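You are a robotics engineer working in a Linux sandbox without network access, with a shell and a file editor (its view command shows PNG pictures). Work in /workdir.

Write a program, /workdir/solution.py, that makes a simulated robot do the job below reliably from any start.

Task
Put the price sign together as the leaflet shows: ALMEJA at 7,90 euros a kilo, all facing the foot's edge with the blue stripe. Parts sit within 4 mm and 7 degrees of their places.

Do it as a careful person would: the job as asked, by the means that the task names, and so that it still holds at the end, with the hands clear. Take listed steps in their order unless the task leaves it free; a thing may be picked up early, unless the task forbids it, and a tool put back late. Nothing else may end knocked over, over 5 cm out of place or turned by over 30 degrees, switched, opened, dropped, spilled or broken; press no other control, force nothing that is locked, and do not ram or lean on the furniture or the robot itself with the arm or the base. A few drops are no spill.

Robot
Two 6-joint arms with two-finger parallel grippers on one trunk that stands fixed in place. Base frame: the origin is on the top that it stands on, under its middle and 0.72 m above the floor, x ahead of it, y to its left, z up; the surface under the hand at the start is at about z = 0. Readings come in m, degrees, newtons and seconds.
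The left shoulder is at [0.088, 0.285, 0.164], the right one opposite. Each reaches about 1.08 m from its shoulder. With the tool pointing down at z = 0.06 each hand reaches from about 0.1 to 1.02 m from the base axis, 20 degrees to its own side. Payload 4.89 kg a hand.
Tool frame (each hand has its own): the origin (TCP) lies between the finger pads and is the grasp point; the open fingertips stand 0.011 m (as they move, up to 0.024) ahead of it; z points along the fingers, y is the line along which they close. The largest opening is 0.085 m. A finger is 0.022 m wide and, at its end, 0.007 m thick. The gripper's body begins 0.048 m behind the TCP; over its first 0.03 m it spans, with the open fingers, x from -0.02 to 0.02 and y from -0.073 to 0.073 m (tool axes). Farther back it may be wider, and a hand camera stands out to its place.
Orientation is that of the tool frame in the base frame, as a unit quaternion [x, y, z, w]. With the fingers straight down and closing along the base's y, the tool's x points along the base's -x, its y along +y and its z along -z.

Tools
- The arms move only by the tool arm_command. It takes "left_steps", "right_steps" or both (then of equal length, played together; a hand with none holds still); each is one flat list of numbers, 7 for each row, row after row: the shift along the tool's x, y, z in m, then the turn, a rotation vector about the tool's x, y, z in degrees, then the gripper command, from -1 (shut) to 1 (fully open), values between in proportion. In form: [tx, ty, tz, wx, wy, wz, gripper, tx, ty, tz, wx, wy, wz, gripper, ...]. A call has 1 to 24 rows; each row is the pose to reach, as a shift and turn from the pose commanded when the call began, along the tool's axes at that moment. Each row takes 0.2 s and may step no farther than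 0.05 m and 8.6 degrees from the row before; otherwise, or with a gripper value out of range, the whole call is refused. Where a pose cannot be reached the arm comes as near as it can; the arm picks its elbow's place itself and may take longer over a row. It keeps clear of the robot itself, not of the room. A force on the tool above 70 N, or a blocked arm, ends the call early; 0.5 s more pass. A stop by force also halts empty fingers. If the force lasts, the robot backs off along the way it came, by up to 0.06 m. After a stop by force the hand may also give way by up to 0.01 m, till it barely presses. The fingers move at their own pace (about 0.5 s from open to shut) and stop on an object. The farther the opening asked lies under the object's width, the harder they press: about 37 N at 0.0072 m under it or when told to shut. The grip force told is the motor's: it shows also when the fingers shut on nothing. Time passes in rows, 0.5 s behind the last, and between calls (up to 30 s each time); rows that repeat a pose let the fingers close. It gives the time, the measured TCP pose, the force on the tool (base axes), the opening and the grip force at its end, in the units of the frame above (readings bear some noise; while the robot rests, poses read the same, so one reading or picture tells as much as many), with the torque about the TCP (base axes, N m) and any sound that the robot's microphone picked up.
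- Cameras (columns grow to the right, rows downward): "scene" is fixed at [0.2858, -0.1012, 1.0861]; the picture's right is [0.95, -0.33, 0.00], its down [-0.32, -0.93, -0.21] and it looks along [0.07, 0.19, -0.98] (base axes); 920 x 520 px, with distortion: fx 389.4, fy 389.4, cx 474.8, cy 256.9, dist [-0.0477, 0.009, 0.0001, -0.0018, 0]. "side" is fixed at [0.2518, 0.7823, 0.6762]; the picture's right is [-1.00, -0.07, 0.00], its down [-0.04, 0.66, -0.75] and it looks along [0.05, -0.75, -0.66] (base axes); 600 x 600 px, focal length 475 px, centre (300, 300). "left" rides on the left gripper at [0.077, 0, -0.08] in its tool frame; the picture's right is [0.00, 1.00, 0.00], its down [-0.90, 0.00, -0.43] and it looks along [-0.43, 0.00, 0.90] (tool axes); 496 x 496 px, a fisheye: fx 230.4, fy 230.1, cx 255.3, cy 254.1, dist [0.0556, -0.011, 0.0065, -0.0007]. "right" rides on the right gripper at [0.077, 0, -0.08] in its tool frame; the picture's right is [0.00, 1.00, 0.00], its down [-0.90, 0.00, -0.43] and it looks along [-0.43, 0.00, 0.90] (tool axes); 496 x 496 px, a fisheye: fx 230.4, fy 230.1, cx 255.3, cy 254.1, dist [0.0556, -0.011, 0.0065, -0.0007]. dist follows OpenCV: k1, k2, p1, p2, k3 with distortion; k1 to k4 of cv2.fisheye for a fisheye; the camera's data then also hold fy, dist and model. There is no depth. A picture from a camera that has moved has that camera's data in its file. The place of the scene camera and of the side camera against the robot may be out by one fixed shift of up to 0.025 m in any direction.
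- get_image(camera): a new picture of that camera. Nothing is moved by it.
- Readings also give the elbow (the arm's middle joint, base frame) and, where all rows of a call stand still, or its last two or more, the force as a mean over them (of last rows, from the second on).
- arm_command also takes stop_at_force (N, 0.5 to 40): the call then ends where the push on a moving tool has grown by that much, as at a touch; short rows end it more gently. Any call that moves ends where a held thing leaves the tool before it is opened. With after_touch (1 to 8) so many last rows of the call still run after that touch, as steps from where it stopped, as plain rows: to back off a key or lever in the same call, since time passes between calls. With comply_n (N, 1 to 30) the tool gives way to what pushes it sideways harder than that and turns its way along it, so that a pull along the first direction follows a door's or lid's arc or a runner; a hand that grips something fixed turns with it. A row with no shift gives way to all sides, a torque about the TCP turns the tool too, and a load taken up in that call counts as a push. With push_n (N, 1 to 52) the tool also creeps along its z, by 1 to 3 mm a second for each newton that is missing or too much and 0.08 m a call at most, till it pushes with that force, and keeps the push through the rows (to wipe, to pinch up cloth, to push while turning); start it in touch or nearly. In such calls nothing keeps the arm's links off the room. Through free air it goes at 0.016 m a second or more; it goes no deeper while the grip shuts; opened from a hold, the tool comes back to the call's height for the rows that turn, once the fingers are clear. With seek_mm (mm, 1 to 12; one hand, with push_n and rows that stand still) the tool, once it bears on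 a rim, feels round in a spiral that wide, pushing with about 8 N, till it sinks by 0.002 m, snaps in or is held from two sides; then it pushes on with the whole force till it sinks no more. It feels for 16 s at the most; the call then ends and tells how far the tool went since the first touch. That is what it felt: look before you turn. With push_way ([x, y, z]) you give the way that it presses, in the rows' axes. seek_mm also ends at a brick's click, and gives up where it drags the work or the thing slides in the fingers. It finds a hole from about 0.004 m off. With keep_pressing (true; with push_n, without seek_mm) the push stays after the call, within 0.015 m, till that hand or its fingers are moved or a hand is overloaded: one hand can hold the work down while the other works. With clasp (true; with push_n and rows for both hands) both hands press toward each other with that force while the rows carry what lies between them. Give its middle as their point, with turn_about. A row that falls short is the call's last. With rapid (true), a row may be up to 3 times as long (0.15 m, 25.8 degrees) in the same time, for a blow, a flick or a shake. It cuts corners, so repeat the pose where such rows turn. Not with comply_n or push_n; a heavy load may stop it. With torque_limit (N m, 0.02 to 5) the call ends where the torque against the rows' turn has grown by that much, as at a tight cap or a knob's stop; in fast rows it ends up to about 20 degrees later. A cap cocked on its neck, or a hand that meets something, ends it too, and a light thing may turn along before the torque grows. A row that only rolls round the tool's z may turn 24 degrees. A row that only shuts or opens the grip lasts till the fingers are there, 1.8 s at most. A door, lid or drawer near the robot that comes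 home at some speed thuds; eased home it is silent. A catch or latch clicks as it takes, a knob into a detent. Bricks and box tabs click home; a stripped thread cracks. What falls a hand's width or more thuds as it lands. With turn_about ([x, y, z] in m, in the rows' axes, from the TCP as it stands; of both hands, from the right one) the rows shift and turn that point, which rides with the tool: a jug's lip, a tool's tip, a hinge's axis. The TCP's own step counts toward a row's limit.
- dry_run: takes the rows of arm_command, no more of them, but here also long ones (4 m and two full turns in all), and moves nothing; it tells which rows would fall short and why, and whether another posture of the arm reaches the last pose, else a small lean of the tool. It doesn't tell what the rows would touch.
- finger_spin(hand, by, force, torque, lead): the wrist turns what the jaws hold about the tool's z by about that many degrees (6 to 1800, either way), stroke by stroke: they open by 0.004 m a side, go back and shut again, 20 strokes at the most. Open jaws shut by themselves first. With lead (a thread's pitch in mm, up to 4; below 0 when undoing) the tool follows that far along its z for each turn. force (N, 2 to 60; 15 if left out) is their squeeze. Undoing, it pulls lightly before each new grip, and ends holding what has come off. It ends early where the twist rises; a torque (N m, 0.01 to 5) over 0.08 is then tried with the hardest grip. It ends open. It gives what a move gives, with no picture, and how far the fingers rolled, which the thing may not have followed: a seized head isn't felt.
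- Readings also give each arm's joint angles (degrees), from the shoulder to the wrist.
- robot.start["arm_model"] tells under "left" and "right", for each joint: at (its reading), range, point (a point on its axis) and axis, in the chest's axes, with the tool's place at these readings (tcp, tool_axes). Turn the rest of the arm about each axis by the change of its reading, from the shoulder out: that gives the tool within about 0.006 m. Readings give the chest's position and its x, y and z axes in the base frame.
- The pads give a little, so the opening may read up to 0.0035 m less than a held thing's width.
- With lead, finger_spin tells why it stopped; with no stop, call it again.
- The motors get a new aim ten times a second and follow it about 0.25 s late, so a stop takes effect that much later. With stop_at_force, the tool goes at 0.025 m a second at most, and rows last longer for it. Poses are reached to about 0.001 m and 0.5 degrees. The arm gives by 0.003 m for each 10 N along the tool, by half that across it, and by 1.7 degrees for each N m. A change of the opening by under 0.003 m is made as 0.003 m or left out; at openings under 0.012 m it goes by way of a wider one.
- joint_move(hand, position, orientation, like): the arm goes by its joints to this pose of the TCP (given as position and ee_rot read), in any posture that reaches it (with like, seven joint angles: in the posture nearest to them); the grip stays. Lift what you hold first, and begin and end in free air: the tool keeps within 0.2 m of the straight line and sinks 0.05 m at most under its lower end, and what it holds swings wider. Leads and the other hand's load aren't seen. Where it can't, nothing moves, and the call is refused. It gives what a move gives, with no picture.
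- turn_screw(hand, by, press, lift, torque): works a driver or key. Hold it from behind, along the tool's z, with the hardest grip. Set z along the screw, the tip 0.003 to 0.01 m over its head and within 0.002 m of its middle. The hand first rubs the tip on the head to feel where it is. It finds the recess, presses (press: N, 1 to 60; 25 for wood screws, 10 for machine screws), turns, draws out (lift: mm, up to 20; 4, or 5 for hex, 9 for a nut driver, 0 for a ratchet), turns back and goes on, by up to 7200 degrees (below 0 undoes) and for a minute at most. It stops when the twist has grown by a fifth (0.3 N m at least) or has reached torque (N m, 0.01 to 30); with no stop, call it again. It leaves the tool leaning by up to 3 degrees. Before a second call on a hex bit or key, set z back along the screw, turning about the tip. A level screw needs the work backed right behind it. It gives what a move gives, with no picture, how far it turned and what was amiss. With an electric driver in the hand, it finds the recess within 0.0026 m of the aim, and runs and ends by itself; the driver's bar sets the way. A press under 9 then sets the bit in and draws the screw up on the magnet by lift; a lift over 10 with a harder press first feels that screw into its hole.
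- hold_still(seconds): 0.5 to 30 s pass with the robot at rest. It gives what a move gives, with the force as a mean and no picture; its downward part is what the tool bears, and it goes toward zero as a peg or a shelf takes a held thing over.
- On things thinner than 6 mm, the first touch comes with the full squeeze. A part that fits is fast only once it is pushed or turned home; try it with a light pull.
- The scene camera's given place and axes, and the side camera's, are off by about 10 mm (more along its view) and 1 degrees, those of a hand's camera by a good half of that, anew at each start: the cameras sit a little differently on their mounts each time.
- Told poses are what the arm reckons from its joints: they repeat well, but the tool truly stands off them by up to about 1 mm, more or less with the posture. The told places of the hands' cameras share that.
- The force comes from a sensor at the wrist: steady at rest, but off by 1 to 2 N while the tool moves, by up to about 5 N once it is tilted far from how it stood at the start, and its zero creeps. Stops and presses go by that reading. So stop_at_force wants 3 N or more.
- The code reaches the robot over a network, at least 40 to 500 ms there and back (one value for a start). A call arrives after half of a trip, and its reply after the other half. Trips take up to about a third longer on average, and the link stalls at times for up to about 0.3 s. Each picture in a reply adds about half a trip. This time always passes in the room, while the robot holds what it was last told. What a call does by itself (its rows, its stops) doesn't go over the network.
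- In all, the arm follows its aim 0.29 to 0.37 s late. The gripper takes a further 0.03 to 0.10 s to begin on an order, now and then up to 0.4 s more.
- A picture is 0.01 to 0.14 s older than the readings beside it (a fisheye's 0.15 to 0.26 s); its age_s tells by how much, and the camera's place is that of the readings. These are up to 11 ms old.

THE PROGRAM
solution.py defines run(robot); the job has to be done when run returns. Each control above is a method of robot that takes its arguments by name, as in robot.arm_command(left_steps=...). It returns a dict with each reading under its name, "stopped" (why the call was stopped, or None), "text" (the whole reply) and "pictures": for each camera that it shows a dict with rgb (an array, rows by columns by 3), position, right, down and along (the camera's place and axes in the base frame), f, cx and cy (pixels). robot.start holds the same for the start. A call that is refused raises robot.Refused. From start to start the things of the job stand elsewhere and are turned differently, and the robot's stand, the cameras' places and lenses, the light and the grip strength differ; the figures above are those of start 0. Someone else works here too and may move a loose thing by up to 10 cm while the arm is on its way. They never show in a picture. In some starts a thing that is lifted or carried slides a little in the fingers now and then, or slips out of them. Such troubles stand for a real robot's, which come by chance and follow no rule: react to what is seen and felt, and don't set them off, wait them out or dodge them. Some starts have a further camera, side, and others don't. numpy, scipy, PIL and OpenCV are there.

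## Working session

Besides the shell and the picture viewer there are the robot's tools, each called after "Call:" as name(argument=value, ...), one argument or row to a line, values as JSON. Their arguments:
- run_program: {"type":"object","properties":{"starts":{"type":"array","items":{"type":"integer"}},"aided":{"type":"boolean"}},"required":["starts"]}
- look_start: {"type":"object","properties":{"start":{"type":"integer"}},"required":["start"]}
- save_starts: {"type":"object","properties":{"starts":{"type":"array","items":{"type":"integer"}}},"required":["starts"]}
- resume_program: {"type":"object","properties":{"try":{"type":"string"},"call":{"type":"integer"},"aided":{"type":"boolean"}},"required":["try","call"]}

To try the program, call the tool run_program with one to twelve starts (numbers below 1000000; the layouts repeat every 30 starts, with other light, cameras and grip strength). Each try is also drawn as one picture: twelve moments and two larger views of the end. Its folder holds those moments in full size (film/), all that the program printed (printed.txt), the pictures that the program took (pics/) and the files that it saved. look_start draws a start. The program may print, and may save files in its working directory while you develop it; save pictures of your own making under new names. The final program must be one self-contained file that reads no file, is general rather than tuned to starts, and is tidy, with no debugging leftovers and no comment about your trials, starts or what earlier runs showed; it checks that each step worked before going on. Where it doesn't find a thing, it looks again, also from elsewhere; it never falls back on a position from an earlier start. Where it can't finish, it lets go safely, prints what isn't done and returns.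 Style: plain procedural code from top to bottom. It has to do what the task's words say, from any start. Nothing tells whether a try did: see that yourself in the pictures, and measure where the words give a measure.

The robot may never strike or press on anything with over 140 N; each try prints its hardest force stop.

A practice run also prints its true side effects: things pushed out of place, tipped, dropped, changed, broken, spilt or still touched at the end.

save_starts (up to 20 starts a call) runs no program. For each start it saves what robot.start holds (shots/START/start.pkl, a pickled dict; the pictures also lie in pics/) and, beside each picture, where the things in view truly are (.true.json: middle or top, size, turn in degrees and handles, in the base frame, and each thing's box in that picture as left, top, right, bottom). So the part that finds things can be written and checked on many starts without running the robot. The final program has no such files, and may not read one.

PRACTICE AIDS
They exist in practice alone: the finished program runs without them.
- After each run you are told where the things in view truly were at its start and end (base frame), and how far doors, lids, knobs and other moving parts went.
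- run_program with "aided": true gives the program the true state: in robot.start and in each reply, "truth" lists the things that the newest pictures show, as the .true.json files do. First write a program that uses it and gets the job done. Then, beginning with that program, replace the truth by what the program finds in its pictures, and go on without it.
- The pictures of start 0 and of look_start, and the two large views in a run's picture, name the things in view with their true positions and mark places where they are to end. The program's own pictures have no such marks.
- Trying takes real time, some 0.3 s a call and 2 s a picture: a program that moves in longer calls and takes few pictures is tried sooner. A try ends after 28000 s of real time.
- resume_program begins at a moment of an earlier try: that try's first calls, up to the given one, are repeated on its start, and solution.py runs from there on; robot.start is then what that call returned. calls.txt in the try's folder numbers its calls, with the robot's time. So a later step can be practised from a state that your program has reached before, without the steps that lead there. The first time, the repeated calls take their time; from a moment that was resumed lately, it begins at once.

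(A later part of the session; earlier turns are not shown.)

```bash
cd /workdir && ls && wc -l src/*.py && cat build.sh
```

```text
all_truth.txt
bak
build.sh
dev.py
ed.py
fake.py
fitdev.py
kin0.py
lib_cam.py
m1.py
m2.py
m3.py
m4.py
mv.py
pics
runs
s1.py
s10.py
s11.py
s12.py
s13.py
s14.py
s2.py
s20.py
s21.py
s22.py
s23.py
s24.py
s25.py
s26.py
s27.py
s28.py
s29.py
s3.py
s30.py
s31.py
s32.py
s4.py
s5.py
s6.py
s7.py
s8.py
s9.py
sheet.py
shots
solution.py
src
start0
t1.py
tmp
  150 src/a_shapes.py
  130 src/b_arm.py
  233 src/c_move.py
  204 src/d_see.py
  132 src/e_find.py
   44 src/f_view.py
  138 src/g_plan.py
  204 src/h_survey.py
  299 src/i_do.py
 1534 total
cd /workdir; cat src/*.py tmp/devtail.py > solution.py; python -c "import solution"
```

```bash
cd /workdir && cat src/a_shapes.py src/b_arm.py src/c_move.py
```

```text
"""Puts the price sign together: stem into the foot, holder onto the stem, the ALMEJA plate into
the holder's slot, and the tiles 7, 9, 0 and euro/kg into its pockets.

Every thing is modelled as a set of boxes, and is found by fitting the edges of that model to the
pictures of the two hand cameras. A part is picked with a grip that also suits its place, or else
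handed over in the air. The free hand watches each insertion. A pose is a 4 x 4 matrix.
"""
import itertools
from types import SimpleNamespace

import cv2
import numpy as np
from scipy.linalg import block_diag, eigh
from scipy.spatial.transform import Rotation

HANDS = ("left", "right")
OTHER = {"left": "right", "right": "left"}
UP = np.array([0.0, 0.0, 1.0])
inv = np.linalg.inv
norm = np.linalg.norm


# ---------------------------------------------------------------- poses

def pose(position=(0, 0, 0), axes=np.eye(3)):
    T = np.eye(4)
    T[:3, :3], T[:3, 3] = axes, position
    return T


def shift(x=0.0, y=0.0, z=0.0):
    return pose((x, y, z))


def turn(axis, degrees):
    return pose(axes=Rotation.from_euler(axis, degrees, degrees=True).as_matrix())


def from_twist(twist):
    """The pose for a shift (m) and a rotation vector (rad)."""
    return pose(twist[:3], Rotation.from_rotvec(twist[3:]).as_matrix())


def to_twist(T):
    return np.r_[T[:3, 3], Rotation.from_matrix(T[:3, :3]).as_rotvec()]


def apply(T, points):
    return points @ T[:3, :3].T + T[:3, 3]


def apart(A, B):
    """How far two poses differ, in m and in degrees."""
    twist = to_twist(inv(A) @ B)
    return norm(twist[:3]), np.degrees(norm(twist[3:]))


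def unit(v):
    return v / np.maximum(norm(v, axis=-1, keepdims=True), 1e-12)


def grid(*axes):
    return np.array(list(itertools.product(*axes)), float)


# ---------------------------------------------------------------- the things
# A thing's frame: the origin under its middle, x along it, z up, its front toward -y.

def box(length, depth, z0, z1, x=0.0, y=0.0):
    """A box given in mm, as its lowest and its highest corner in m."""
    return np.array([[x - length / 2, y - depth / 2, z0], [x + length / 2, y + depth / 2, z1]]) / 1000


def sleeve(length, depth, wall, z0, z1, x=0.0, y=0.0):
    """The four walls round a hole of this length and depth."""
    return ([box(length + 2 * wall, wall, z0, z1, x, y + s * (depth + wall) / 2) for s in (-1, 1)]
            + [box(wall, depth, z0, z1, x + s * (length + wall) / 2, y) for s in (-1, 1)])


POCKETS_X = (-67.5, -22.5, 22.5, 67.5)
TILE_SLEEVES = grid((-37, 37), (-85, 0, 85))
PLATE_SLEEVES = grid((0,), (10, 95))
STRIPE = box(160, 14, 12.4, 12.5, y=-46.5)

# The shapes as they look.
SHAPES = {
    "foot": [box(169.6, 114.4, 0, 11.8)] + sleeve(27, 15, 2.7, 11.8, 40.3, y=7.3),
    "stem": [box(24, 12, 0, 105)],
    "holder": ([box(182, 48, 24, 29.6), box(174.6, 12.8, 29.6, 73.6, y=16.7)]
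               + sleeve(27.2, 15, 2.6, 0, 24, y=7.3) + sleeve(153.4, 9.2, 1.6, 29.6, 41.4, y=-17)
               + [wall for x in POCKETS_X for wall in sleeve(33.6, 9.4, 1.7, 73.6, 86, x, 16.7)]),
    "plate": [box(170, 6, 11.5, 46), box(150, 6, 0, 11.5)],
    "tile": [box(41, 6, 13, 65), box(30, 6, 0, 13)],
    "tile block": ([box(140, 220, 0, 12)]
                   + [wall for x, y in TILE_SLEEVES for wall in sleeve(33.6, 9.4, 1.7, 12, 22, x, y)]),
    "plate block": ([box(200, 250, 0, 10), box(21, 10, 10, 40, y=-85)]
                    + [wall for x, y in PLATE_SLEEVES for wall in sleeve(153.4, 8.4, 1.6, 10, 20, x, y)]),
    "leaflet": [box(420, 2, 0, 297)],
}

# The shapes to keep clear of, with their holes filled.
BULKS = dict(SHAPES, **{
    "foot": [box(170, 115, 0, 12), box(32.4, 20.4, 12, 40.3, y=7.3)],
    "holder": SHAPES["holder"][:2] + [box(32.4, 20.2, 0, 24, y=7.3), box(156.6, 12.4, 29.6, 41.4, y=-17),
                                      box(172, 12.8, 73.6, 86, y=16.7)],
    "tile block": [box(140, 220, 0, 12)] + [box(37, 13, 12, 22, x, y) for x, y in TILE_SLEEVES],
    "plate block": SHAPES["plate block"][:2] + [box(157, 12, 10, 20, x, y) for x, y in PLATE_SLEEVES],
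    "leaflet": [box(430, 170, -10, 305, y=80)],
})

# The steps of the leaflet: the part, what takes it, its pose there, and how deep it goes in (m).
STEPS = {
    "stem": ("foot", shift(0, 0.0073, 0.012), 0.028),
    "holder": ("stem", shift(0, -0.0073, 0.081), 0.024),
    "ALMEJA plate": ("holder", shift(0, -0.017, 0.030), 0.012),
    **{f"{glyph} tile": ("holder", shift(x / 1000, 0.0167, 0.074), 0.012)
       for glyph, x in zip(("7", "9", "0", "kg"), POCKETS_X)},
}


def kind_of(name):
    return name if name in SHAPES else name.split()[-1]


BOUNDS = {kind: (np.min(boxes, axis=(0, 1)), np.max(boxes, axis=(0, 1))) for kind, boxes in SHAPES.items()}


def middle_of(name):
    return sum(BOUNDS[kind_of(name)]) / 2


def extent_of(name):
    low, high = BOUNDS[kind_of(name)]
    return high - low


def about_middle(name, T):
    """A move that is given about a thing's middle, in the thing's frame."""
    return pose(middle_of(name)) @ T @ pose(-middle_of(name))


def box_distance(boxes, points):
    """The signed distance of each point from the nearest box."""
    best = np.full(points.shape[:-1], np.inf)
    for low, high in boxes:
        out = np.abs(points - (low + high) / 2) - (high - low) / 2
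        x, y, z = out[..., 0], out[..., 1], out[..., 2]
        outside = np.sqrt(np.maximum(x, 0) ** 2 + np.maximum(y, 0) ** 2 + np.maximum(z, 0) ** 2)
        best = np.minimum(best, outside + np.minimum(np.maximum(np.maximum(x, y), z), 0))
    return best


# ---------------------------------------------------------------- the robot
# The left arm is the mirror image of the right one. Bodies are sets of balls: rows of x, y, z, radius.

MIRROR = {"left": np.diag([1.0, -1, 1, 1]), "right": np.eye(4)}
SHOULDER = np.array([0.06, -0.42, 0.164])
UPPER_ARM, FOREARM, WRIST_OFFSET, WRIST_LINK, TOOL_LENGTH = 0.425, 0.392, 0.134, 0.100, 0.242
JOINT_LOW = np.radians([-120, -85, 12, -55, 22, -168])
JOINT_HIGH = np.radians([120, 100, 158, 262, 158, 168])
FULL_OPENING = 0.085
CAMERA_ON_TOOL = pose((0.077, 0, -0.08), np.array([[0, 1, 0], [-0.9023, 0, -0.431], [-0.431, 0, 0.9023]]).T)
TOOL_DOWN = turn("y", 180)


def arm_frames(q):
    """Of the right arm: the sideways direction, the elbow, the three wrist points and the tool's pose."""
    ahead, side = np.array([np.cos(q[0]), np.sin(q[0]), 0]), np.array([-np.sin(q[0]), np.cos(q[0]), 0])
    upper, fore, wrist = (np.sin(a) * ahead + np.cos(a) * UP for a in (q[1], q[1] + q[2], q[1] + q[2] - q[3]))
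    link = np.cross(side, wrist)
    elbow = SHOULDER + UPPER_ARM * upper
    first = elbow + FOREARM * fore
    second = first + WRIST_OFFSET * side
    third = second + WRIST_LINK * link
    z = np.cos(q[4]) * side - np.sin(q[4]) * wrist
    x = -np.cos(q[5]) * link - np.sin(q[5]) * np.cross(z, link)
    return side, elbow, first, second, third, pose(third + TOOL_LENGTH * z, np.c_[x, np.cross(z, x), z])


def tool_at(hand, q):
    return MIRROR[hand] @ arm_frames(q)[-1] @ MIRROR[hand]


def joints_for(hand, tool):
    """The joint angles that give this tool pose, or None if it is out of reach."""
    T = MIRROR[hand] @ tool @ MIRROR[hand]
    x, z = T[:3, 0], T[:3, 2]
    third = T[:3, 3] - TOOL_LENGTH * z - SHOULDER
    radius = np.hypot(third[0], third[1])
    if radius < WRIST_OFFSET + 0.03:
        return None
    swing = np.arctan2(third[1], third[0]) - np.arcsin(WRIST_OFFSET / radius)
    ahead, side = np.array([np.cos(swing), np.sin(swing), 0]), np.array([-np.sin(swing), np.cos(swing), 0])
    pitch = np.arctan2(-z @ ahead, -z[2])
    link = np.cos(pitch) * ahead - np.sin(pitch) * UP
    first = third - WRIST_LINK * link
    out, high = first @ ahead, first[2]
    bend = np.arccos(np.clip((out ** 2 + high ** 2 - UPPER_ARM ** 2 - FOREARM ** 2) / (2 * UPPER_ARM * FOREARM), -1, 1))
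    lift = np.arctan2(out, high) - np.arctan2(FOREARM * np.sin(bend), UPPER_ARM + FOREARM * np.cos(bend))
    q = np.array([swing, lift, bend, lift + bend - pitch, np.arccos(np.clip(z @ side, -1, 1)),
                  np.arctan2(np.cross(x, link) @ z, -link @ x)])
    return q if np.all((q > JOINT_LOW) & (q < JOINT_HIGH)) else None


def strain(q):
    """A cost for a posture that is near a joint's limit, or has the wrist over on the other arm's side."""
    margins = np.minimum(q - JOINT_LOW, JOINT_HIGH - q)
    return np.maximum(0.3 - margins, 0).sum() + 2 * max(arm_frames(q)[4][1], 0)


def rod(start, end, radius, count):
    return np.c_[np.linspace(start, end, count), np.full(count, radius)]


def moved(T, balls):
    return np.c_[apply(T, balls[:, :3]), balls[:, 3]]


def arm_balls(hand, q):
    """The arm from its shoulder to its flange."""
    side, elbow, first, second, third, tool = arm_frames(q)
    link, z = (third - second) / WRIST_LINK, tool[:3, 2]
    return moved(MIRROR[hand], np.vstack([
        rod(SHOULDER + 0.05 * side, SHOULDER + 0.165 * side, 0.062, 5),
        rod(SHOULDER + 0.138 * side, elbow + 0.138 * side, 0.056, 11),
        rod(elbow - 0.005 * side, elbow + 0.165 * side, 0.064, 5),
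        rod(elbow + 0.007 * side, first + 0.007 * side, 0.047, 11),
        rod(first - 0.02 * side, second, 0.047, 6),
        rod(second - 0.03 * link, third, 0.047, 5),
        rod(third - 0.03 * z, third + 0.085 * z, 0.045, 5)]))


SHOULDER_END, UPPER_ARM_END, FOREARM_END, ARM_END = 6, 16, 32, 48      # rows of arm_balls
BASE_BALLS = {hand: moved(MIRROR[hand], np.vstack([rod(SHOULDER * [1, 1, 0], SHOULDER * [1, 1, 0.3], 0.078, 2),
                                                   rod(SHOULDER * [1, 1, 0.6], SHOULDER * [1, 1, 1.15], 0.066, 3)]))
              for hand in HANDS}
MAST_BALLS = np.vstack([rod((0, 0, 0), (0.005, 0, 0.1), 0.056, 4), rod((-0.02, 0, 0.14), (-0.12, 0, 0.9), 0.05, 16)])


def fingertip(opening):
    """How far the fingertips stand ahead of the TCP at this opening."""
    return np.sqrt(0.057 ** 2 - (opening / 2 - 0.0052) ** 2) - 0.0323


def gripper_balls(opening):
    """The gripper with its camera, in the tool's frame. The pads come first and the body last."""
    y, tip = opening / 2, fingertip(opening)
    spread = opening / FULL_OPENING
    knuckle = (0.055 + 0.010 * spread ** 0.7, -0.060 - 0.025 * spread)
    pad = np.c_[grid(np.linspace(-0.008, 0.008, 4), [y + 0.0035], tip - np.linspace(0.003, 0.034, 6)), np.full(24, 0.0035)]
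    finger = np.vstack([rod((x, y + 0.007, tip - 0.012), (x, y + 0.007, tip - 0.036), 0.0065, 4) for x in (-0.003, 0.003)]
                       + [rod((x, y + 0.010, tip - 0.046), (x, 0.014, -0.075), 0.009, 5) for x in (-0.0105, 0.0105)]
                       + [rod((x, y + 0.023, tip - 0.049), (x, *knuckle), 0.010, 5) for x in (-0.006, 0.006)])
    body = np.vstack([rod((0, -0.008, -0.068), (0, 0.008, -0.068), 0.021, 2),
                      rod((0, -0.028, -0.085), (0, 0.028, -0.085), 0.022, 3),
                      rod((0, 0, -0.118), (0, 0, -0.16), 0.041, 3),
                      rod((-0.042, 0, -0.096), (-0.042, 0, -0.108), 0.023, 2),
                      rod((0.045, 0, -0.115), (0.065, 0, -0.104), 0.012, 2),
                      [[0.083, 0, -0.094, 0.024]]])
    return np.vstack([pad, pad * [1, -1, 1, 1], finger, finger * [1, -1, 1, 1], body])


PAD_BALLS, BODY_BALLS = 48, 13


def part_balls(name):
    """Balls that fill a part, in its own frame."""
    balls = []
    for low, high in BULKS[kind_of(name)]:
        radius = np.min(high - low) / 2
        points = grid(*(np.unique(np.linspace(a + radius, b - radius, int((b - a) / 0.014) + 2).round(5))
                        for a, b in zip(low, high)))
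        balls.append(np.c_[points, np.full(len(points), radius)])
    return np.vstack(balls)


def ball_gaps(a, b):
    """The gap from each of the balls a (..., 4) to the nearest of the balls b (n, 4)."""
    squared = (a[..., :3] ** 2).sum(-1)[..., None] + (b[:, :3] ** 2).sum(-1) - 2 * a[..., :3] @ b[:, :3].T
    return (np.sqrt(np.maximum(squared, 0)) - b[:, 3]).min(-1) - a[..., 3]


# ---------------------------------------------------------------- moving
# The cell holds what is known: the robot's readings, where the things are, and what each hand holds.

class Trouble(Exception):
    """A step did not work as planned."""


class Lost(Trouble):
    """A thing is not where it was thought to be."""


def new_cell(robot):
    cell = SimpleNamespace(
        robot=robot, tool={}, joints={}, width={},      # the readings of each hand
        grip=dict.fromkeys(HANDS, FULL_OPENING),        # the opening asked of each hand
        mount=dict.fromkeys(HANDS, np.eye(4)),          # how each camera sits off its told place
        held={}, held_width={},                         # a hand's part with its pose in the tool's frame; its width
        things={},                                      # the pose of each thing
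        seated={"foot"}, faced=set(),                   # parts in their places; parts whose front is known
        overview=[], failures=0, random=np.random.default_rng(0))
    take_readings(cell, robot.start)
    return cell


def take_readings(cell, reply):
    for hand in HANDS:
        cell.tool[hand] = pose(reply[f"{hand}_position"], Rotation.from_quat(reply[f"{hand}_ee_rot"]).as_matrix())
        cell.joints[hand] = np.radians(np.delete(reply[f"{hand}_joint angles"], 2))
        cell.width[hand] = max(reply[f"{hand}_gripper_width"], 0.0)
    for hand, (name, in_tool) in cell.held.items():
        cell.things[name] = cell.tool[hand] @ in_tool
    return reply


def play(cell, hand, path, **options):
    """Takes the tool through these poses, a row each. Tells whether a call was stopped early."""
    for first in range(0, len(path), 24):
        rows = []
        for T in path[first:first + 24]:
            twist = to_twist(inv(cell.tool[hand]) @ T)
            rows += [*twist[:3], *np.degrees(twist[3:]), 2 * cell.grip[hand] / FULL_OPENING - 1]
        reply = take_readings(cell, cell.robot.arm_command(**{f"{hand}_steps": [float(v) for v in rows]}, **options))
        for holder, (name, _) in list(cell.held.items()):
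            if cell.width[holder] < cell.held_width[holder] - 0.004:
                del cell.held[holder]
                raise Lost(f"the {name} slipped out of the {holder} hand")
        if reply["stopped"]:
            return True
    return False


def line(start, end, fractions):
    twist = to_twist(inv(start) @ end)
    return [start @ from_twist(twist * fraction) for fraction in fractions]


def eased(rows):
    """Fractions of a way that starts and ends softly, and at its fastest would take so many rows."""
    count = max(2, int(np.ceil(rows * np.pi / 2)))
    return (1 - np.cos(np.pi * np.arange(1, count + 1) / count)) / 2


def glide(cell, hand, goal, step=0.02):
    """A straight move through free air."""
    distance, angle = apart(cell.tool[hand], goal)
    if play(cell, hand, line(cell.tool[hand], goal, eased(max(distance / step, angle / 5))) + [goal]):
        raise Lost(f"the {hand} hand was stopped on its way")


def feel(cell, hand, goal, step, force):
    """A slow straight move that ends at a touch. Returns how far short of the goal it ended."""
    count = int(apart(cell.tool[hand], goal)[0] / step) + 1
    play(cell, hand, line(cell.tool[hand], goal, np.arange(1, count + 1) / count), stop_at_force=force)
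    return apart(cell.tool[hand], goal)[0]


def set_grip(cell, hand, opening):
    cell.grip[hand] = min(opening, FULL_OPENING)
    play(cell, hand, [cell.tool[hand]] * 3)


def thing_gaps(things, balls):
    """The gap from each ball to the table or the nearest of these things. Wide gaps count as 5 cm."""
    gaps = np.minimum(balls[..., 2] - balls[..., 3], 0.05)
    for name, T in things.items():
        boxes, points = BULKS[kind_of(name)], apply(inv(T), balls[..., :3])
        near = box_distance([(np.min(boxes, axis=(0, 1)), np.max(boxes, axis=(0, 1)))], points) - balls[..., 3] < gaps
        if near.any():
            gaps[near] = np.minimum(gaps[near], box_distance(boxes, points[near]) - balls[near][:, 3])
    return gaps


def hand_balls(cell, hand):
    """The gripper and what it holds, in the tool's frame."""
    balls = gripper_balls(cell.width[hand])
    if hand in cell.held:
        name, in_tool = cell.held[hand]
        balls = np.vstack([balls, moved(in_tool, part_balls(name))])
    return balls


def body_balls(hand, q, carried):
    return np.vstack([arm_balls(hand, q), moved(tool_at(hand, q), carried)])


def without(things, *names):
    return {name: T for name, T in things.items() if name not in names}


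def arm_gaps(hand, configurations, carried, things, other_arm):
    """For each configuration, each ball's gap to the things, the table and the rest of the robot."""
    balls = np.array([body_balls(hand, q, carried) for q in configurations])
    gaps = np.minimum(thing_gaps(things, balls), ball_gaps(balls, np.vstack([MAST_BALLS, BASE_BALLS[OTHER[hand]], other_arm])))
    for row, own in zip(gaps, balls):
        near_end = np.vstack([own[:UPPER_ARM_END], BASE_BALLS[hand]])
        row[FOREARM_END:] = np.minimum(row[FOREARM_END:], ball_gaps(own[FOREARM_END:], near_end))
        row[ARM_END:] = np.minimum(row[ARM_END:], ball_gaps(own[ARM_END:], own[UPPER_ARM_END:FOREARM_END]))
    # The shoulder only swings in a level plane, so it needs less room than the rest.
    gaps[:, :SHOULDER_END] += 0.017
    return gaps


def in_hands(cell):
    return [name for name, _ in cell.held.values()]


def resting(cell):
    return without(cell.things, *in_hands(cell))


def gaps_now(cell, hand, configurations):
    """Each ball's gap in these configurations, as things stand."""
    other = OTHER[hand]
    return arm_gaps(hand, configurations, hand_balls(cell, hand), resting(cell),
                    body_balls(other, cell.joints[other], hand_balls(cell, other)))


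def rows_between(hand, start, end):
    """How many rows it takes at full pace to go from one configuration straight to another."""
    tools = [tool_at(hand, q) for q in np.linspace(start, end, 9)]
    return 8 * max(max(distance / 0.042, angle / 7.5) for distance, angle in map(apart, tools, tools[1:]))


PARKS = [np.radians([swing, -10, 100, 90, 90, 0]) for swing in (-20, -55, -90)]


def find_route(cell, hand, goal):
    """The corners of a free way in joint space from here to the goal configuration, or None."""
    start = cell.joints[hand]
    needed = np.minimum(0.02, gaps_now(cell, hand, [start, goal]).min(0) - 0.002)

    def free(a, b):
        way = np.linspace(a, b, 4 + 2 * int(rows_between(hand, a, b)))
        return all(np.all(gaps_now(cell, hand, way[k::4]) > needed) for k in (2, 0, 1, 3))

    def raised(q, height):
        T = tool_at(hand, q)
        higher = joints_for(hand, shift(z=height - T[2, 3]) @ T) if T[2, 3] < height - 0.01 else None
        return [] if higher is None else [higher]

    near = apart(tool_at(hand, start), tool_at(hand, goal))[0] < 0.1
    for height in [0] * int(near) + [0.2, 0.28, 0.36]:
        corners = [start, *raised(start, height), *raised(goal, height), goal]
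        if all(map(free, corners, corners[1:])):
            return corners

    # Grow a tree of ways from either end, till both reach the same configuration.
    vias = [via for q in (start, goal) for height in (0.2, 0.3, 0.4) for via in raised(q, height)] + PARKS
    vias += [centre + cell.random.normal(0, spread, 6) for spread in np.linspace(0.15, 0.7, 50)
             for centre in (start, goal, (start + goal) / 2)]
    trees = [[start]], [[goal]]
    for via in np.clip(vias, JOINT_LOW + 0.02, JOINT_HIGH - 0.02):
        x, _, z = tool_at(hand, via)[:3, 3]
        if x > 0.05 and z < 0.65 and np.all(gaps_now(cell, hand, [via]) > needed):
            ways = []
            for tree in trees:
                nearest = sorted(tree, key=lambda way: norm(way[-1] - via) + 0.4 * len(way))[:2]
                ways += itertools.islice((way + [via] for way in nearest if free(way[-1], via)), 1)
                tree += [way for way in ways[-1:] if way[0] is tree[0][0]]
            if len(ways) == 2:
                return ways[0] + ways[1][-2::-1]
    return None


def follow(cell, hand, corners):
    """Takes the arm along a route."""
    path = [tool_at(hand, a + (b - a) * fraction) for a, b in zip(corners, corners[1:])
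            for fraction in eased(rows_between(hand, a, b))]
    stopped = play(cell, hand, path + path[-1:] * 2)
    distance, angle = apart(cell.tool[hand], path[-1])
    if stopped or distance > 0.006 or angle > 3:
        raise Lost(f"the {hand} hand did not arrive")


def try_travel(cell, hand, goal):
    """Takes the tool to this pose, round whatever is in the way. Tells whether there is a way."""
    q = joints_for(hand, goal)
    if q is not None and np.abs(q - cell.joints[hand]).max() < 0.004:
        return True
    route = None if q is None else find_route(cell, hand, q)
    if route is not None:
        follow(cell, hand, route)
    return route is not None


def travel(cell, hand, goal):
    if not try_travel(cell, hand, goal):
        raise Trouble(f"there is no free way for the {hand} hand")


def make_room(cell, hand, goals):
    """Parks the other arm if it is in the way of this hand at one of these poses."""
    other, carried = OTHER[hand], hand_balls(cell, hand)
    configurations = [q for q in (joints_for(hand, T) for T in goals) if q is not None]
    needed = np.vstack([body_balls(hand, q, carried) for q in configurations + [cell.joints[hand]]])
    for q in [cell.joints[other]] + PARKS:
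        if ball_gaps(needed, body_balls(other, q, hand_balls(cell, other))).min() > 0.03:
            return travel(cell, other, tool_at(other, q))
    park(cell, other)


def park(cell, hand):
    travel(cell, hand, tool_at(hand, PARKS[0]))


def go_to(cell, hand, goal, then=()):
    """Travels to a pose, with the other arm out of the way there and at the poses that are to follow."""
    make_room(cell, hand, [goal, *then])
    if not try_travel(cell, hand, goal):
        park(cell, OTHER[hand])
        travel(cell, hand, goal)
```

```bash
cd /workdir && cat src/d_see.py src/e_find.py src/f_view.py
```

```text
# ---------------------------------------------------------------- seeing

def ramp(x, zero, one):
    return np.clip((x - zero) / (one - zero), 0, 1)


def colour_maps(rgb):
    """How well each pixel matches each colour, from 0 to 1; white goes on growing with the brightness.
    The table's brown gives the white balance."""
    smooth = cv2.GaussianBlur(rgb.astype(np.float32), (0, 0), 0.6)
    r, g, b = np.log(smooth + 8).transpose(2, 0, 1)
    warm, purple, bright = r - b, r + b - 2 * g, smooth.max(2)
    brown = (np.abs(warm - 0.45) < 0.2) & (np.abs(purple) < 0.15) & (bright > 70)
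    if brown.sum() > 5000:
        warm, purple = warm - np.median(warm[brown]) + 0.43, purple - np.median(purple[brown]) + 0.03
    plain = ramp(np.abs(purple), 0.3, 0.18)
    grey = plain * ramp(np.abs(warm), 0.34, 0.2) * ramp(bright, 50, 80)
    return {"table": plain * ramp(warm, 0.2, 0.34) * ramp(bright, 40, 60),
            "grey": grey,
            "white": grey * (bright / 140) ** 3,
            "black": ramp(bright, 130, 85) * ramp(np.abs(warm), 0.4, 0.22),
            "blue": ramp(purple, 0.12, 0.4) * ramp(warm, -0.15, -0.4),
            "red": ramp(purple, 0.25, 0.55) * ramp(warm, 0.3, 0.6),
            "yellow": ramp(purple, -0.15, -0.4) * ramp(warm, 0.3, 0.6)}


def colour_of(name):
    special = {"holder": "blue", "kg tile": "red", "yellow plate": "yellow", "ALMEJA plate": "white"}
    return special.get(name, "black" if kind_of(name) == "tile" else "grey")


def look(cell, hand, at_held=True):
    """Takes a picture with this hand's camera. Its slack is how far the arm stood off its told pose.
    Held parts that are not looked at count as part of the robot."""
    picture = cell.robot.get_image(camera=hand)["pictures"][hand]
    axes = Rotation.from_matrix(np.c_[picture["right"], picture["down"], picture["along"]]).as_matrix()
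    robot = [body_balls(h, cell.joints[h], gripper_balls(cell.width[h]) if at_held else hand_balls(cell, h)) for h in HANDS]
    return SimpleNamespace(
        hand=hand, lens=picture, told=pose(picture["position"], axes), slack=np.eye(4),
        image=cv2.GaussianBlur(np.sqrt(255 * picture["rgb"].astype(np.float32)), (0, 0), 0.5),
        colours=colour_maps(picture["rgb"]), robot=np.vstack([*robot, *BASE_BALLS.values(), MAST_BALLS]))


def camera_of(cell, view):
    return view.told @ cell.mount[view.hand] @ view.slack


def project(lens, points):
    """The pixels of points given in the frame of a fisheye camera."""
    radius = np.maximum(np.hypot(points[..., 0], points[..., 1]), 1e-9)
    angle = np.arctan2(radius, points[..., 2])
    scale = angle * np.polyval([*lens["dist"][::-1], 1], angle ** 2) / radius
    return points[..., :2] * scale[..., None] * [lens["f"], lens["fy"]] + [lens["cx"], lens["cy"]]


def sample(image, pixels):
    """The image's values at these pixels (..., 2)."""
    flat = pixels.reshape(-1, 2).astype(np.float32)
    rows = np.resize(flat, (len(flat) // 1024 + 1, 1024, 2))
    values = cv2.remap(image, rows, None, cv2.INTER_LINEAR).reshape(-1, *image.shape[2:])
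    return values[:len(flat)].reshape(pixels.shape[:-1] + image.shape[2:])


def rays_hit(boxes, origin, targets, beyond=False):
    """Which rays from the origin meet one of the boxes before their targets, or also beyond them."""
    way = (targets - origin).astype(np.float32)
    way[np.abs(way) < 1e-9] = 1e-9
    corners = (np.array(boxes) + [[2e-5], [-2e-5]] - origin).astype(np.float32)
    enter, leave = 0, np.inf if beyond else 1 - 3e-4 / norm(way, axis=1)[:, None]
    for axis in range(3):
        a, b = corners[:, 0, axis] / way[:, axis, None], corners[:, 1, axis] / way[:, axis, None]
        enter, leave = np.maximum(enter, np.minimum(a, b)), np.minimum(leave, np.maximum(a, b))
    return (enter < leave).any(1)


def in_sight(camera, points, robot, things):
    """Which points lie within a camera's picture and behind neither these robot balls nor these things."""
    eye = camera[:3, 3]
    rays, distances = unit(points - eye), norm(points - eye, axis=1)
    seen = rays @ camera[:3, 2] > np.cos(0.94)
    ranges = norm(robot[:, :3] - eye, axis=1)
    sines = (robot[:, 3] + 0.0015) / ranges
    directions = unit(robot[:, :3] - eye)
    near = (sines < 1) & (directions @ camera[:3, 2] > -0.3)
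    behind = ((rays[seen] @ directions[near].T > np.sqrt(1 - sines[near] ** 2))
              & (distances[seen, None] > (ranges - robot[:, 3])[near]))
    seen[seen] = ~behind.any(1)
    for name, T in things.items():
        to_middle, size = apply(T, middle_of(name)) - eye, norm(extent_of(name)) / 2
        along = np.clip(rays @ to_middle, 0, distances)
        close = seen & (norm(rays * along[:, None] - to_middle, axis=1) < size)
        if close.any():
            seen[close] = ~rays_hit(SHAPES[kind_of(name)], apply(inv(T), eye), apply(inv(T), points[close]))
    return seen


def edge_points(boxes, painted=()):
    """Points along the creases of a shape and round its painted patches, with their edges' directions."""
    rows = []
    for index, (low, high) in enumerate([*boxes, *painted]):
        for axis in np.nonzero(high - low > 0.0025)[0]:
            count = int(np.ceil((high - low)[axis] / 0.002))
            along, u, v = np.roll(np.eye(3), -axis, axis=0)
            for a, b in grid((0, 1), (0, 1)):
                points = low + (high - low) * (a * u + b * v + np.outer((np.arange(count) + 0.5) / count, along))
                filled = sum(box_distance(boxes, points + 1e-5 * (i * u + j * v)) < 0 for i, j in grid((-1, 1), (-1, 1)))
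                keep = filled % 2 == 1 if index < len(boxes) else filled == 0
                rows += [[*point, *along] for point in points[keep]]
    return np.array(rows)


EDGES = {kind: edge_points(boxes, [STRIPE] if kind == "foot" else []) for kind, boxes in SHAPES.items()}


def visible_edges(cell, view, name, things):
    """The edge points of a thing that a view shows, the way across each, and whether it is on the outline.
    On the outline, the way across leads out of the thing."""
    camera, T, boxes = camera_of(cell, view), things[name], SHAPES[kind_of(name)]
    eye = apply(inv(T), camera[:3, 3])
    pixel = norm(eye - middle_of(name)) / view.lens["f"]
    edges = EDGES[kind_of(name)][::max(1, int(4 * pixel / 0.002), len(EDGES[kind_of(name)]) // 700)]
    edges = edges[in_sight(camera, apply(T, edges[:, :3]), view.robot, things)]
    points, across = edges[:, :3], unit(np.cross(edges[:, 3:], edges[:, :3] - eye))
    ahead, back = (rays_hit(boxes, eye, points + side * 1.5 * pixel * across, beyond=True) for side in (1, -1))
    return points, edges[:, 3:], across * np.where(ahead, -1, 1)[:, None], ahead != back


def edge_evidence(cell, view, name, T, edges, blur):
    """Searches the picture across each edge point. Returns the offsets (pixels) and the strengths of the
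    edges found there, and how each point's offset changes with twists of the thing and of the camera."""
    points, along, across, outline = edges
    to_camera = inv(camera_of(cell, view)) @ T
    R, local = to_camera[:3, :3], apply(to_camera, points)
    pixels = project(view.lens, local)
    slopes = np.stack([project(view.lens, local + 1e-6 * step) - pixels for step in np.eye(3)], axis=2) * 1e6
    tangent = unit(np.einsum("nij,nj->ni", slopes, along @ R.T))
    normal = tangent[:, ::-1] * [-1, 1]
    normal *= np.sign(np.einsum("ni,nij,nj->n", normal, slopes, across @ R.T))[:, None]
    pull = np.einsum("ni,nij->nj", normal, slopes)
    by_thing = np.c_[pull @ R, np.cross(points - middle_of(name), pull @ R)]
    by_camera = -np.c_[pull, np.cross(local, pull)]

    step = max(0.5, blur / 6)
    offsets = step * np.arange(-np.ceil(2.5 * blur / step) - 4, np.ceil(2.5 * blur / step) + 5)
    lines = pixels[:, None] + offsets[:, None] * normal[:, None]
    profile = sum(sample(view.image, lines + side * tangent[:, None]) for side in (-1.2, 0, 1.2)) / 3
    contrast = norm(profile[:, 4:-2] - profile[:, 2:-4], axis=2)
    before, here, after = contrast[:, :-2], contrast[:, 1:-1], contrast[:, 2:]
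    found = offsets[4:-4] + step / 2 * (before - after) / np.minimum(before - 2 * here + after, -1e-6)
    strength = ((here >= before) & (here > after)) * ramp(here, 2.5, 16)
    own = sample(view.colours[colour_of(name)], lines)
    colour_step = outline[:, None] * ramp(own[:, :-8] + own[:, 1:-7] - own[:, 7:-1] - own[:, 8:], 0, 2)
    strength *= np.maximum(colour_step, min(0.5, 0.4 / blur ** 2))
    return np.where(strength > 0, found, 0), strength, by_thing, by_camera


def leeway(shift_mm, tilt_degrees, height_mm=None, yaw_degrees=None):
    """How far off a pose may be: level shift, tilt, height and yaw (standard deviations)."""
    height_mm = shift_mm if height_mm is None else height_mm
    yaw_degrees = tilt_degrees if yaw_degrees is None else yaw_degrees
    return np.r_[np.array([shift_mm, shift_mm, height_mm]) / 1000, np.radians([tilt_degrees, tilt_degrees, yaw_degrees])]


def fit(cell, views, things, leeways, blurs, slack=None, mounts=None):
    """Moves the things named in leeways till their edges match the views, searching from the first blur
    (pixels) down to the last. Given a leeway, the views' slacks and the cameras' mounts are fitted too."""
    blocks = {name: k for k, name in enumerate([*leeways, *HANDS, *range(len(views))])}
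    information = np.zeros((len(blocks), 6, 6))
    for name, k in blocks.items():
        spread = leeways.get(name, mounts if name in HANDS else slack)
        axes = np.kron(np.eye(2), things[name][:3, :3]) if name in leeways else np.eye(6)
        information[k] = axes.T @ np.diag(np.full(6, 1e16) if spread is None else spread ** -2.0) @ axes
    prior = block_diag(*information)
    total = np.zeros((len(blocks), 6))
    if slack is not None:
        total[len(blocks) - len(views):] = [to_twist(view.slack) for view in views]

    for blur in blurs:
        terms = []
        for (index, view), name in itertools.product(enumerate(views), leeways):
            edges = visible_edges(cell, view, name, things)
            if len(edges[0]) > 5:
                found, strength, by_thing, by_camera = edge_evidence(cell, view, name, things[name], edges, blur)
                columns = (6 * np.array([blocks[name], blocks[view.hand], blocks[index]])[:, None] + np.arange(6)).ravel()
                terms.append((found, strength, np.c_[by_thing, by_camera, by_camera], columns))
        change = np.zeros(total.size)
        for _ in range(5):
            matrix, vector = prior.copy(), -prior @ total.ravel()
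            for found, strength, slopes, columns in terms:
                chances = strength * np.exp(-0.5 * ((found - (slopes @ change[columns])[:, None]) / blur) ** 2)
                weights = 0.25 / blur ** 2 / (chances.sum(1) + 0.08)
                matrix[np.ix_(columns, columns)] += slopes.T @ (slopes * (weights * chances.sum(1))[:, None])
                vector[columns] += slopes.T @ (weights * (chances * found).sum(1))
            change = np.linalg.solve(matrix, vector)
        total += change.reshape(-1, 6)
        for name, twist in zip(blocks, change.reshape(-1, 6)):
            if name in leeways:
                things[name] = things[name] @ about_middle(name, from_twist(twist))
            elif name in HANDS:
                cell.mount[name] = cell.mount[name] @ from_twist(twist)
            else:
                views[name].slack = views[name].slack @ from_twist(twist)


# ---------------------------------------------------------------- finding things

MAP_STEP = 0.005
MAP_X, MAP_Y = np.arange(-0.05, 0.85, MAP_STEP), np.arange(-0.85, 0.85, MAP_STEP)
COARSE, FINE = (6, 4, 2.5, 1.5, 1), (1.5, 1, 0.7, 0.5)
SLACK = leeway(0.4, 0.06)
MOUNTS = leeway(6, 0.6)
ON_TABLE = leeway(30, 0.01, 0.3, 10)
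LOOSE = leeway(15, 15)

# The ways in which a thing may rest.
RESTS = {"foot": [np.eye(4)], "tile block": [np.eye(4)], "plate block": [np.eye(4)], "leaflet": [turn("x", -30)],
         "stem": [turn("x", 90), turn("y", 90), np.eye(4)],
         "holder": [turn("x", roll) for roll in range(0, 360, 30)],
         "plate": [turn("x", roll) for roll in (90, -45, 45, 0, 180)],
         "tile": [turn("x", roll) for roll in (90, -45, 45, 135, -135, 0)] + [turn("x", roll) @ turn("y", 90) for roll in (-45, 45, 0)]}
FLAT = ("foot", "tile block", "plate block")


def colours_at(cell, view, colour, points):
    return sample(view.colours[colour], project(view.lens, apply(inv(camera_of(cell, view)), points)))


def top_view(cell, views, colour, height, things):
    """A map of the level at this height: 1 where the views show the colour, -1 where they show bare table."""
    points = grid(MAP_X, MAP_Y, [height])
    free = thing_gaps(things, np.c_[points, np.full(len(points), 0.003)]) > 0
    evidence, count = np.zeros(len(points)), np.zeros(len(points))
    for view in views:
        camera = camera_of(cell, view)
        seen = free & (norm(points - camera[:3, 3], axis=1) < 0.65)
        seen[seen] = in_sight(camera, points[seen], view.robot, things)
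        evidence[seen] += colours_at(cell, view, colour, points[seen]) - colours_at(cell, view, "table", points[seen])
        count[seen] += 1
    return (evidence / (count + 0.3)).reshape(len(MAP_X), -1).astype(np.float32)


def footprint_match(level, half, yaw, pool):
    """For each place on a map, by how much a rectangle there stands out from its four sides, pooled into one."""
    count = int((norm(half) + 0.02) / MAP_STEP) + 1
    reach = np.arange(-count, count + 1) * MAP_STEP
    local = (grid(reach, reach) @ turn("z", yaw)[:2, :2]).reshape(len(reach), -1, 2)
    beyond = np.abs(local) - half
    masks = [beyond.max(2) < 0] + [(beyond[..., 1 - k] < 0.002) & (np.abs(side * local[..., k] - half[k] - 0.009) < 0.007)
                                   for k in (0, 1) for side in (-1, 1)]
    inside, *sides = (cv2.filter2D(level, -1, mask / mask.sum(), borderType=cv2.BORDER_CONSTANT) for mask in masks)
    return inside - pool(sides, axis=0)


def guesses(cell, views, name, things, each, floor=0.0):
    """Rough poses of a thing on this floor: for each way to rest, the best matches of its footprint with the top view."""
    kind, colour = kind_of(name), colour_of(name)
    # On a pale block the white plate is only a little brighter, but it is so on all sides.
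    pool = np.max if colour == "white" else np.mean
    level = top_view(cell, views, colour, floor + (0.035 if kind == "holder" else 0.006), things)
    found, yaws = [], np.arange(0, 180, 6)
    for rest in RESTS[kind]:
        corners = apply(rest, np.vstack([grid(*zip(*corner_pair)) for corner_pair in SHAPES[kind]]))
        low, high = corners.min(0), corners.max(0)
        centred = shift(*-(low + high)[:2] / 2, floor - low[2]) @ rest
        matches = np.array([footprint_match(level, (high - low)[:2] / 2, yaw, pool) for yaw in yaws])
        best = matches.max(0)
        for _ in range(each):
            i, j = np.unravel_index(best.argmax(), best.shape)
            found += [shift(MAP_X[i], MAP_Y[j]) @ turn("z", yaws[matches[:, i, j].argmax()] + half_turn) @ centred
                      for half_turn in (0, 180)]
            best[max(i - 6, 0):i + 7, max(j - 6, 0):j + 7] = -9
    return found


def agreement(cell, views, name, things):
    """How well the views bear out a thing's pose, from 0 to 1, by its edges and by the colour within its outline:
    on the whole, and for the direction in which it is borne out least. Also how many edge points are in sight."""
    supported, possible, colours = np.zeros((3, 3)), np.zeros((3, 3)), [[0.0]]
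    for view in views:
        points, _, across, outline = edges = visible_edges(cell, view, name, things)
        if len(points) > 5:
            found, strength, by_thing, _ = edge_evidence(cell, view, name, things[name], edges, 1.0)
            ways = unit(by_thing[:, :3])
            supported += ways.T * (strength * np.exp(-0.5 * found ** 2)).max(1) @ ways
            possible += ways.T * np.where(outline, 1, 0.4) @ ways
            within = apply(things[name], points - 0.0025 * across)
            shown = outline & in_sight(camera_of(cell, view), within, view.robot, without(things, name))
            colours.append(colours_at(cell, view, colour_of(name), within)[shown])
    mirrors_the_table = name in ("foot", "stem")
    colour = 1 if mirrors_the_table else ramp(np.concatenate(colours).mean(), 0.1, 0.6)
    whole = np.trace(supported) / (np.trace(possible) + 12)
    least = eigh(supported + 3 * whole * np.eye(3), possible + 3 * np.eye(3))[0][0]
    return SimpleNamespace(whole=colour * whole, least=colour * least, points=np.trace(possible))


def best_views(cell, views, name, things, count):
    """The views that show most of a thing."""
    return sorted(views, key=lambda view: -len(visible_edges(cell, view, name, things)[0]))[:count]


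def placed(things, name, T):
    """The things with one of them at a new pose. The foot and the blocks take along the parts that are on them."""
    riders = {}
    if name in FLAT and name in things:
        for part, part_pose in without(things, *FLAT, "leaflet").items():
            local = inv(things[name]) @ part_pose
            if np.all(np.abs(apply(local, middle_of(part))[:2]) < extent_of(name)[:2] / 2):
                riders[part] = T @ local
    return {**things, **riders, name: T}


def rest_gap(name, things):
    """The gap between a part and the table or the nearest other thing. It is below 0 where they overlap."""
    balls = moved(things[name], part_balls(name))
    return min((balls[:, 2] - balls[:, 3]).min(),
               *((box_distance((BULKS if other == "leaflet" else SHAPES)[kind_of(other)], apply(inv(T), balls[:, :3])) - balls[:, 3]).min()
                 for other, T in without(things, name).items()))


def best_fit(cell, views, name, things, poses, spread, blurs):
    """Fits a thing from each of these poses. Returns the best agreement and its pose.
    A part that is not held must neither float nor reach into something else."""
    results = []
    for T in poses:
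        trial = placed(things, name, T)
        near = best_views(cell, views, name, trial, 4)
        fit(cell, near, trial, {name: spread}, blurs)
        seen = agreement(cell, near, name, trial)
        score = np.sqrt(seen.whole * max(seen.least, 0))
        if name not in (*FLAT, "leaflet", *in_hands(cell)):
            gap = rest_gap(name, trial)
            score *= ramp(gap, -0.008, -0.004) * ramp(gap, 0.012, 0.005)
        results.append((score, trial[name]))
    return max(results, key=lambda result: result[0])


# ---------------------------------------------------------------- looking round

# Tool poses whose camera has the origin in the upper middle of its picture, clear of the fingers.
VIEWPOINTS = np.array([turn("z", azimuth) @ turn("x", -90 - elevation) @ shift(z=-distance) @ turn("z", roll)
                       @ turn("x", -aim) @ inv(CAMERA_ON_TOOL)
                       for azimuth, elevation, distance, roll, aim
                       in grid(range(0, 360, 20), (20, 35, 50, 65, 80), (0.16, 0.2, 0.25, 0.31), (0, -45, 45, -90, 90, 180), (0, 22))])
VIEWPOINTS = VIEWPOINTS[VIEWPOINTS[:, 2, 2] < -0.35]


def look_at(cell, hand, name, target, sides, distance=0.16, other_way=()):
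    """Takes a picture of a thing round the target point, from a free place as near as can be to one of these
    sides and this distance. The hand stays clear of the other one, also at the poses of other_way."""
    tools = shift(*target) @ VIEWPOINTS
    eyes = (tools @ CAMERA_ON_TOOL)[:, :3, 3] - target
    angles = np.arccos(np.clip(unit(eyes) @ unit(np.array(sides)).T, -1, 1)).min(1)
    costs = angles + 3 * np.maximum(angles - 0.4, 0) + 5 * np.abs(norm(eyes, axis=1) - distance) + 0.4 * (1 + tools[:, 2, 2])
    reachable = [(cost + 0.15 * np.abs(q - cell.joints[hand]).max() + strain(q), T, q)
                 for cost, T in zip(costs, tools) if (q := joints_for(hand, T)) is not None]
    points = apply(cell.things[name], EDGES[kind_of(name)][:, :3])
    points = points[np.argsort(norm(points - target, axis=1))[:len(points) // 2:3]]
    other = OTHER[hand]
    configurations = [cell.joints[other]] + [q for T in other_way if (q := joints_for(other, T)) is not None]
    other_arm = np.vstack([body_balls(other, q, hand_balls(cell, other)) for q in configurations])
    choices = []
    for cost, T, q in sorted(reachable, key=lambda choice: choice[0]):
        if len(choices) < 40 and arm_gaps(hand, [q], hand_balls(cell, hand), resting(cell), other_arm).min() > 0.022:
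            robot = np.vstack([other_arm, body_balls(hand, q, hand_balls(cell, hand)), MAST_BALLS])
            choices.append((cost - 2.5 * in_sight(T @ CAMERA_ON_TOOL, points, robot, resting(cell)).mean(), T))
    for _, T in sorted(choices, key=lambda choice: choice[0])[:24:3]:
        if try_travel(cell, hand, T):
            break
    return look(cell, hand)


def from_side(T, *direction):
    """A direction that is given in a thing's frame."""
    return T[:3, :3] @ unit(np.array(direction, float))


def centre_of(cell, name):
    return apply(cell.things[name], middle_of(name))
```

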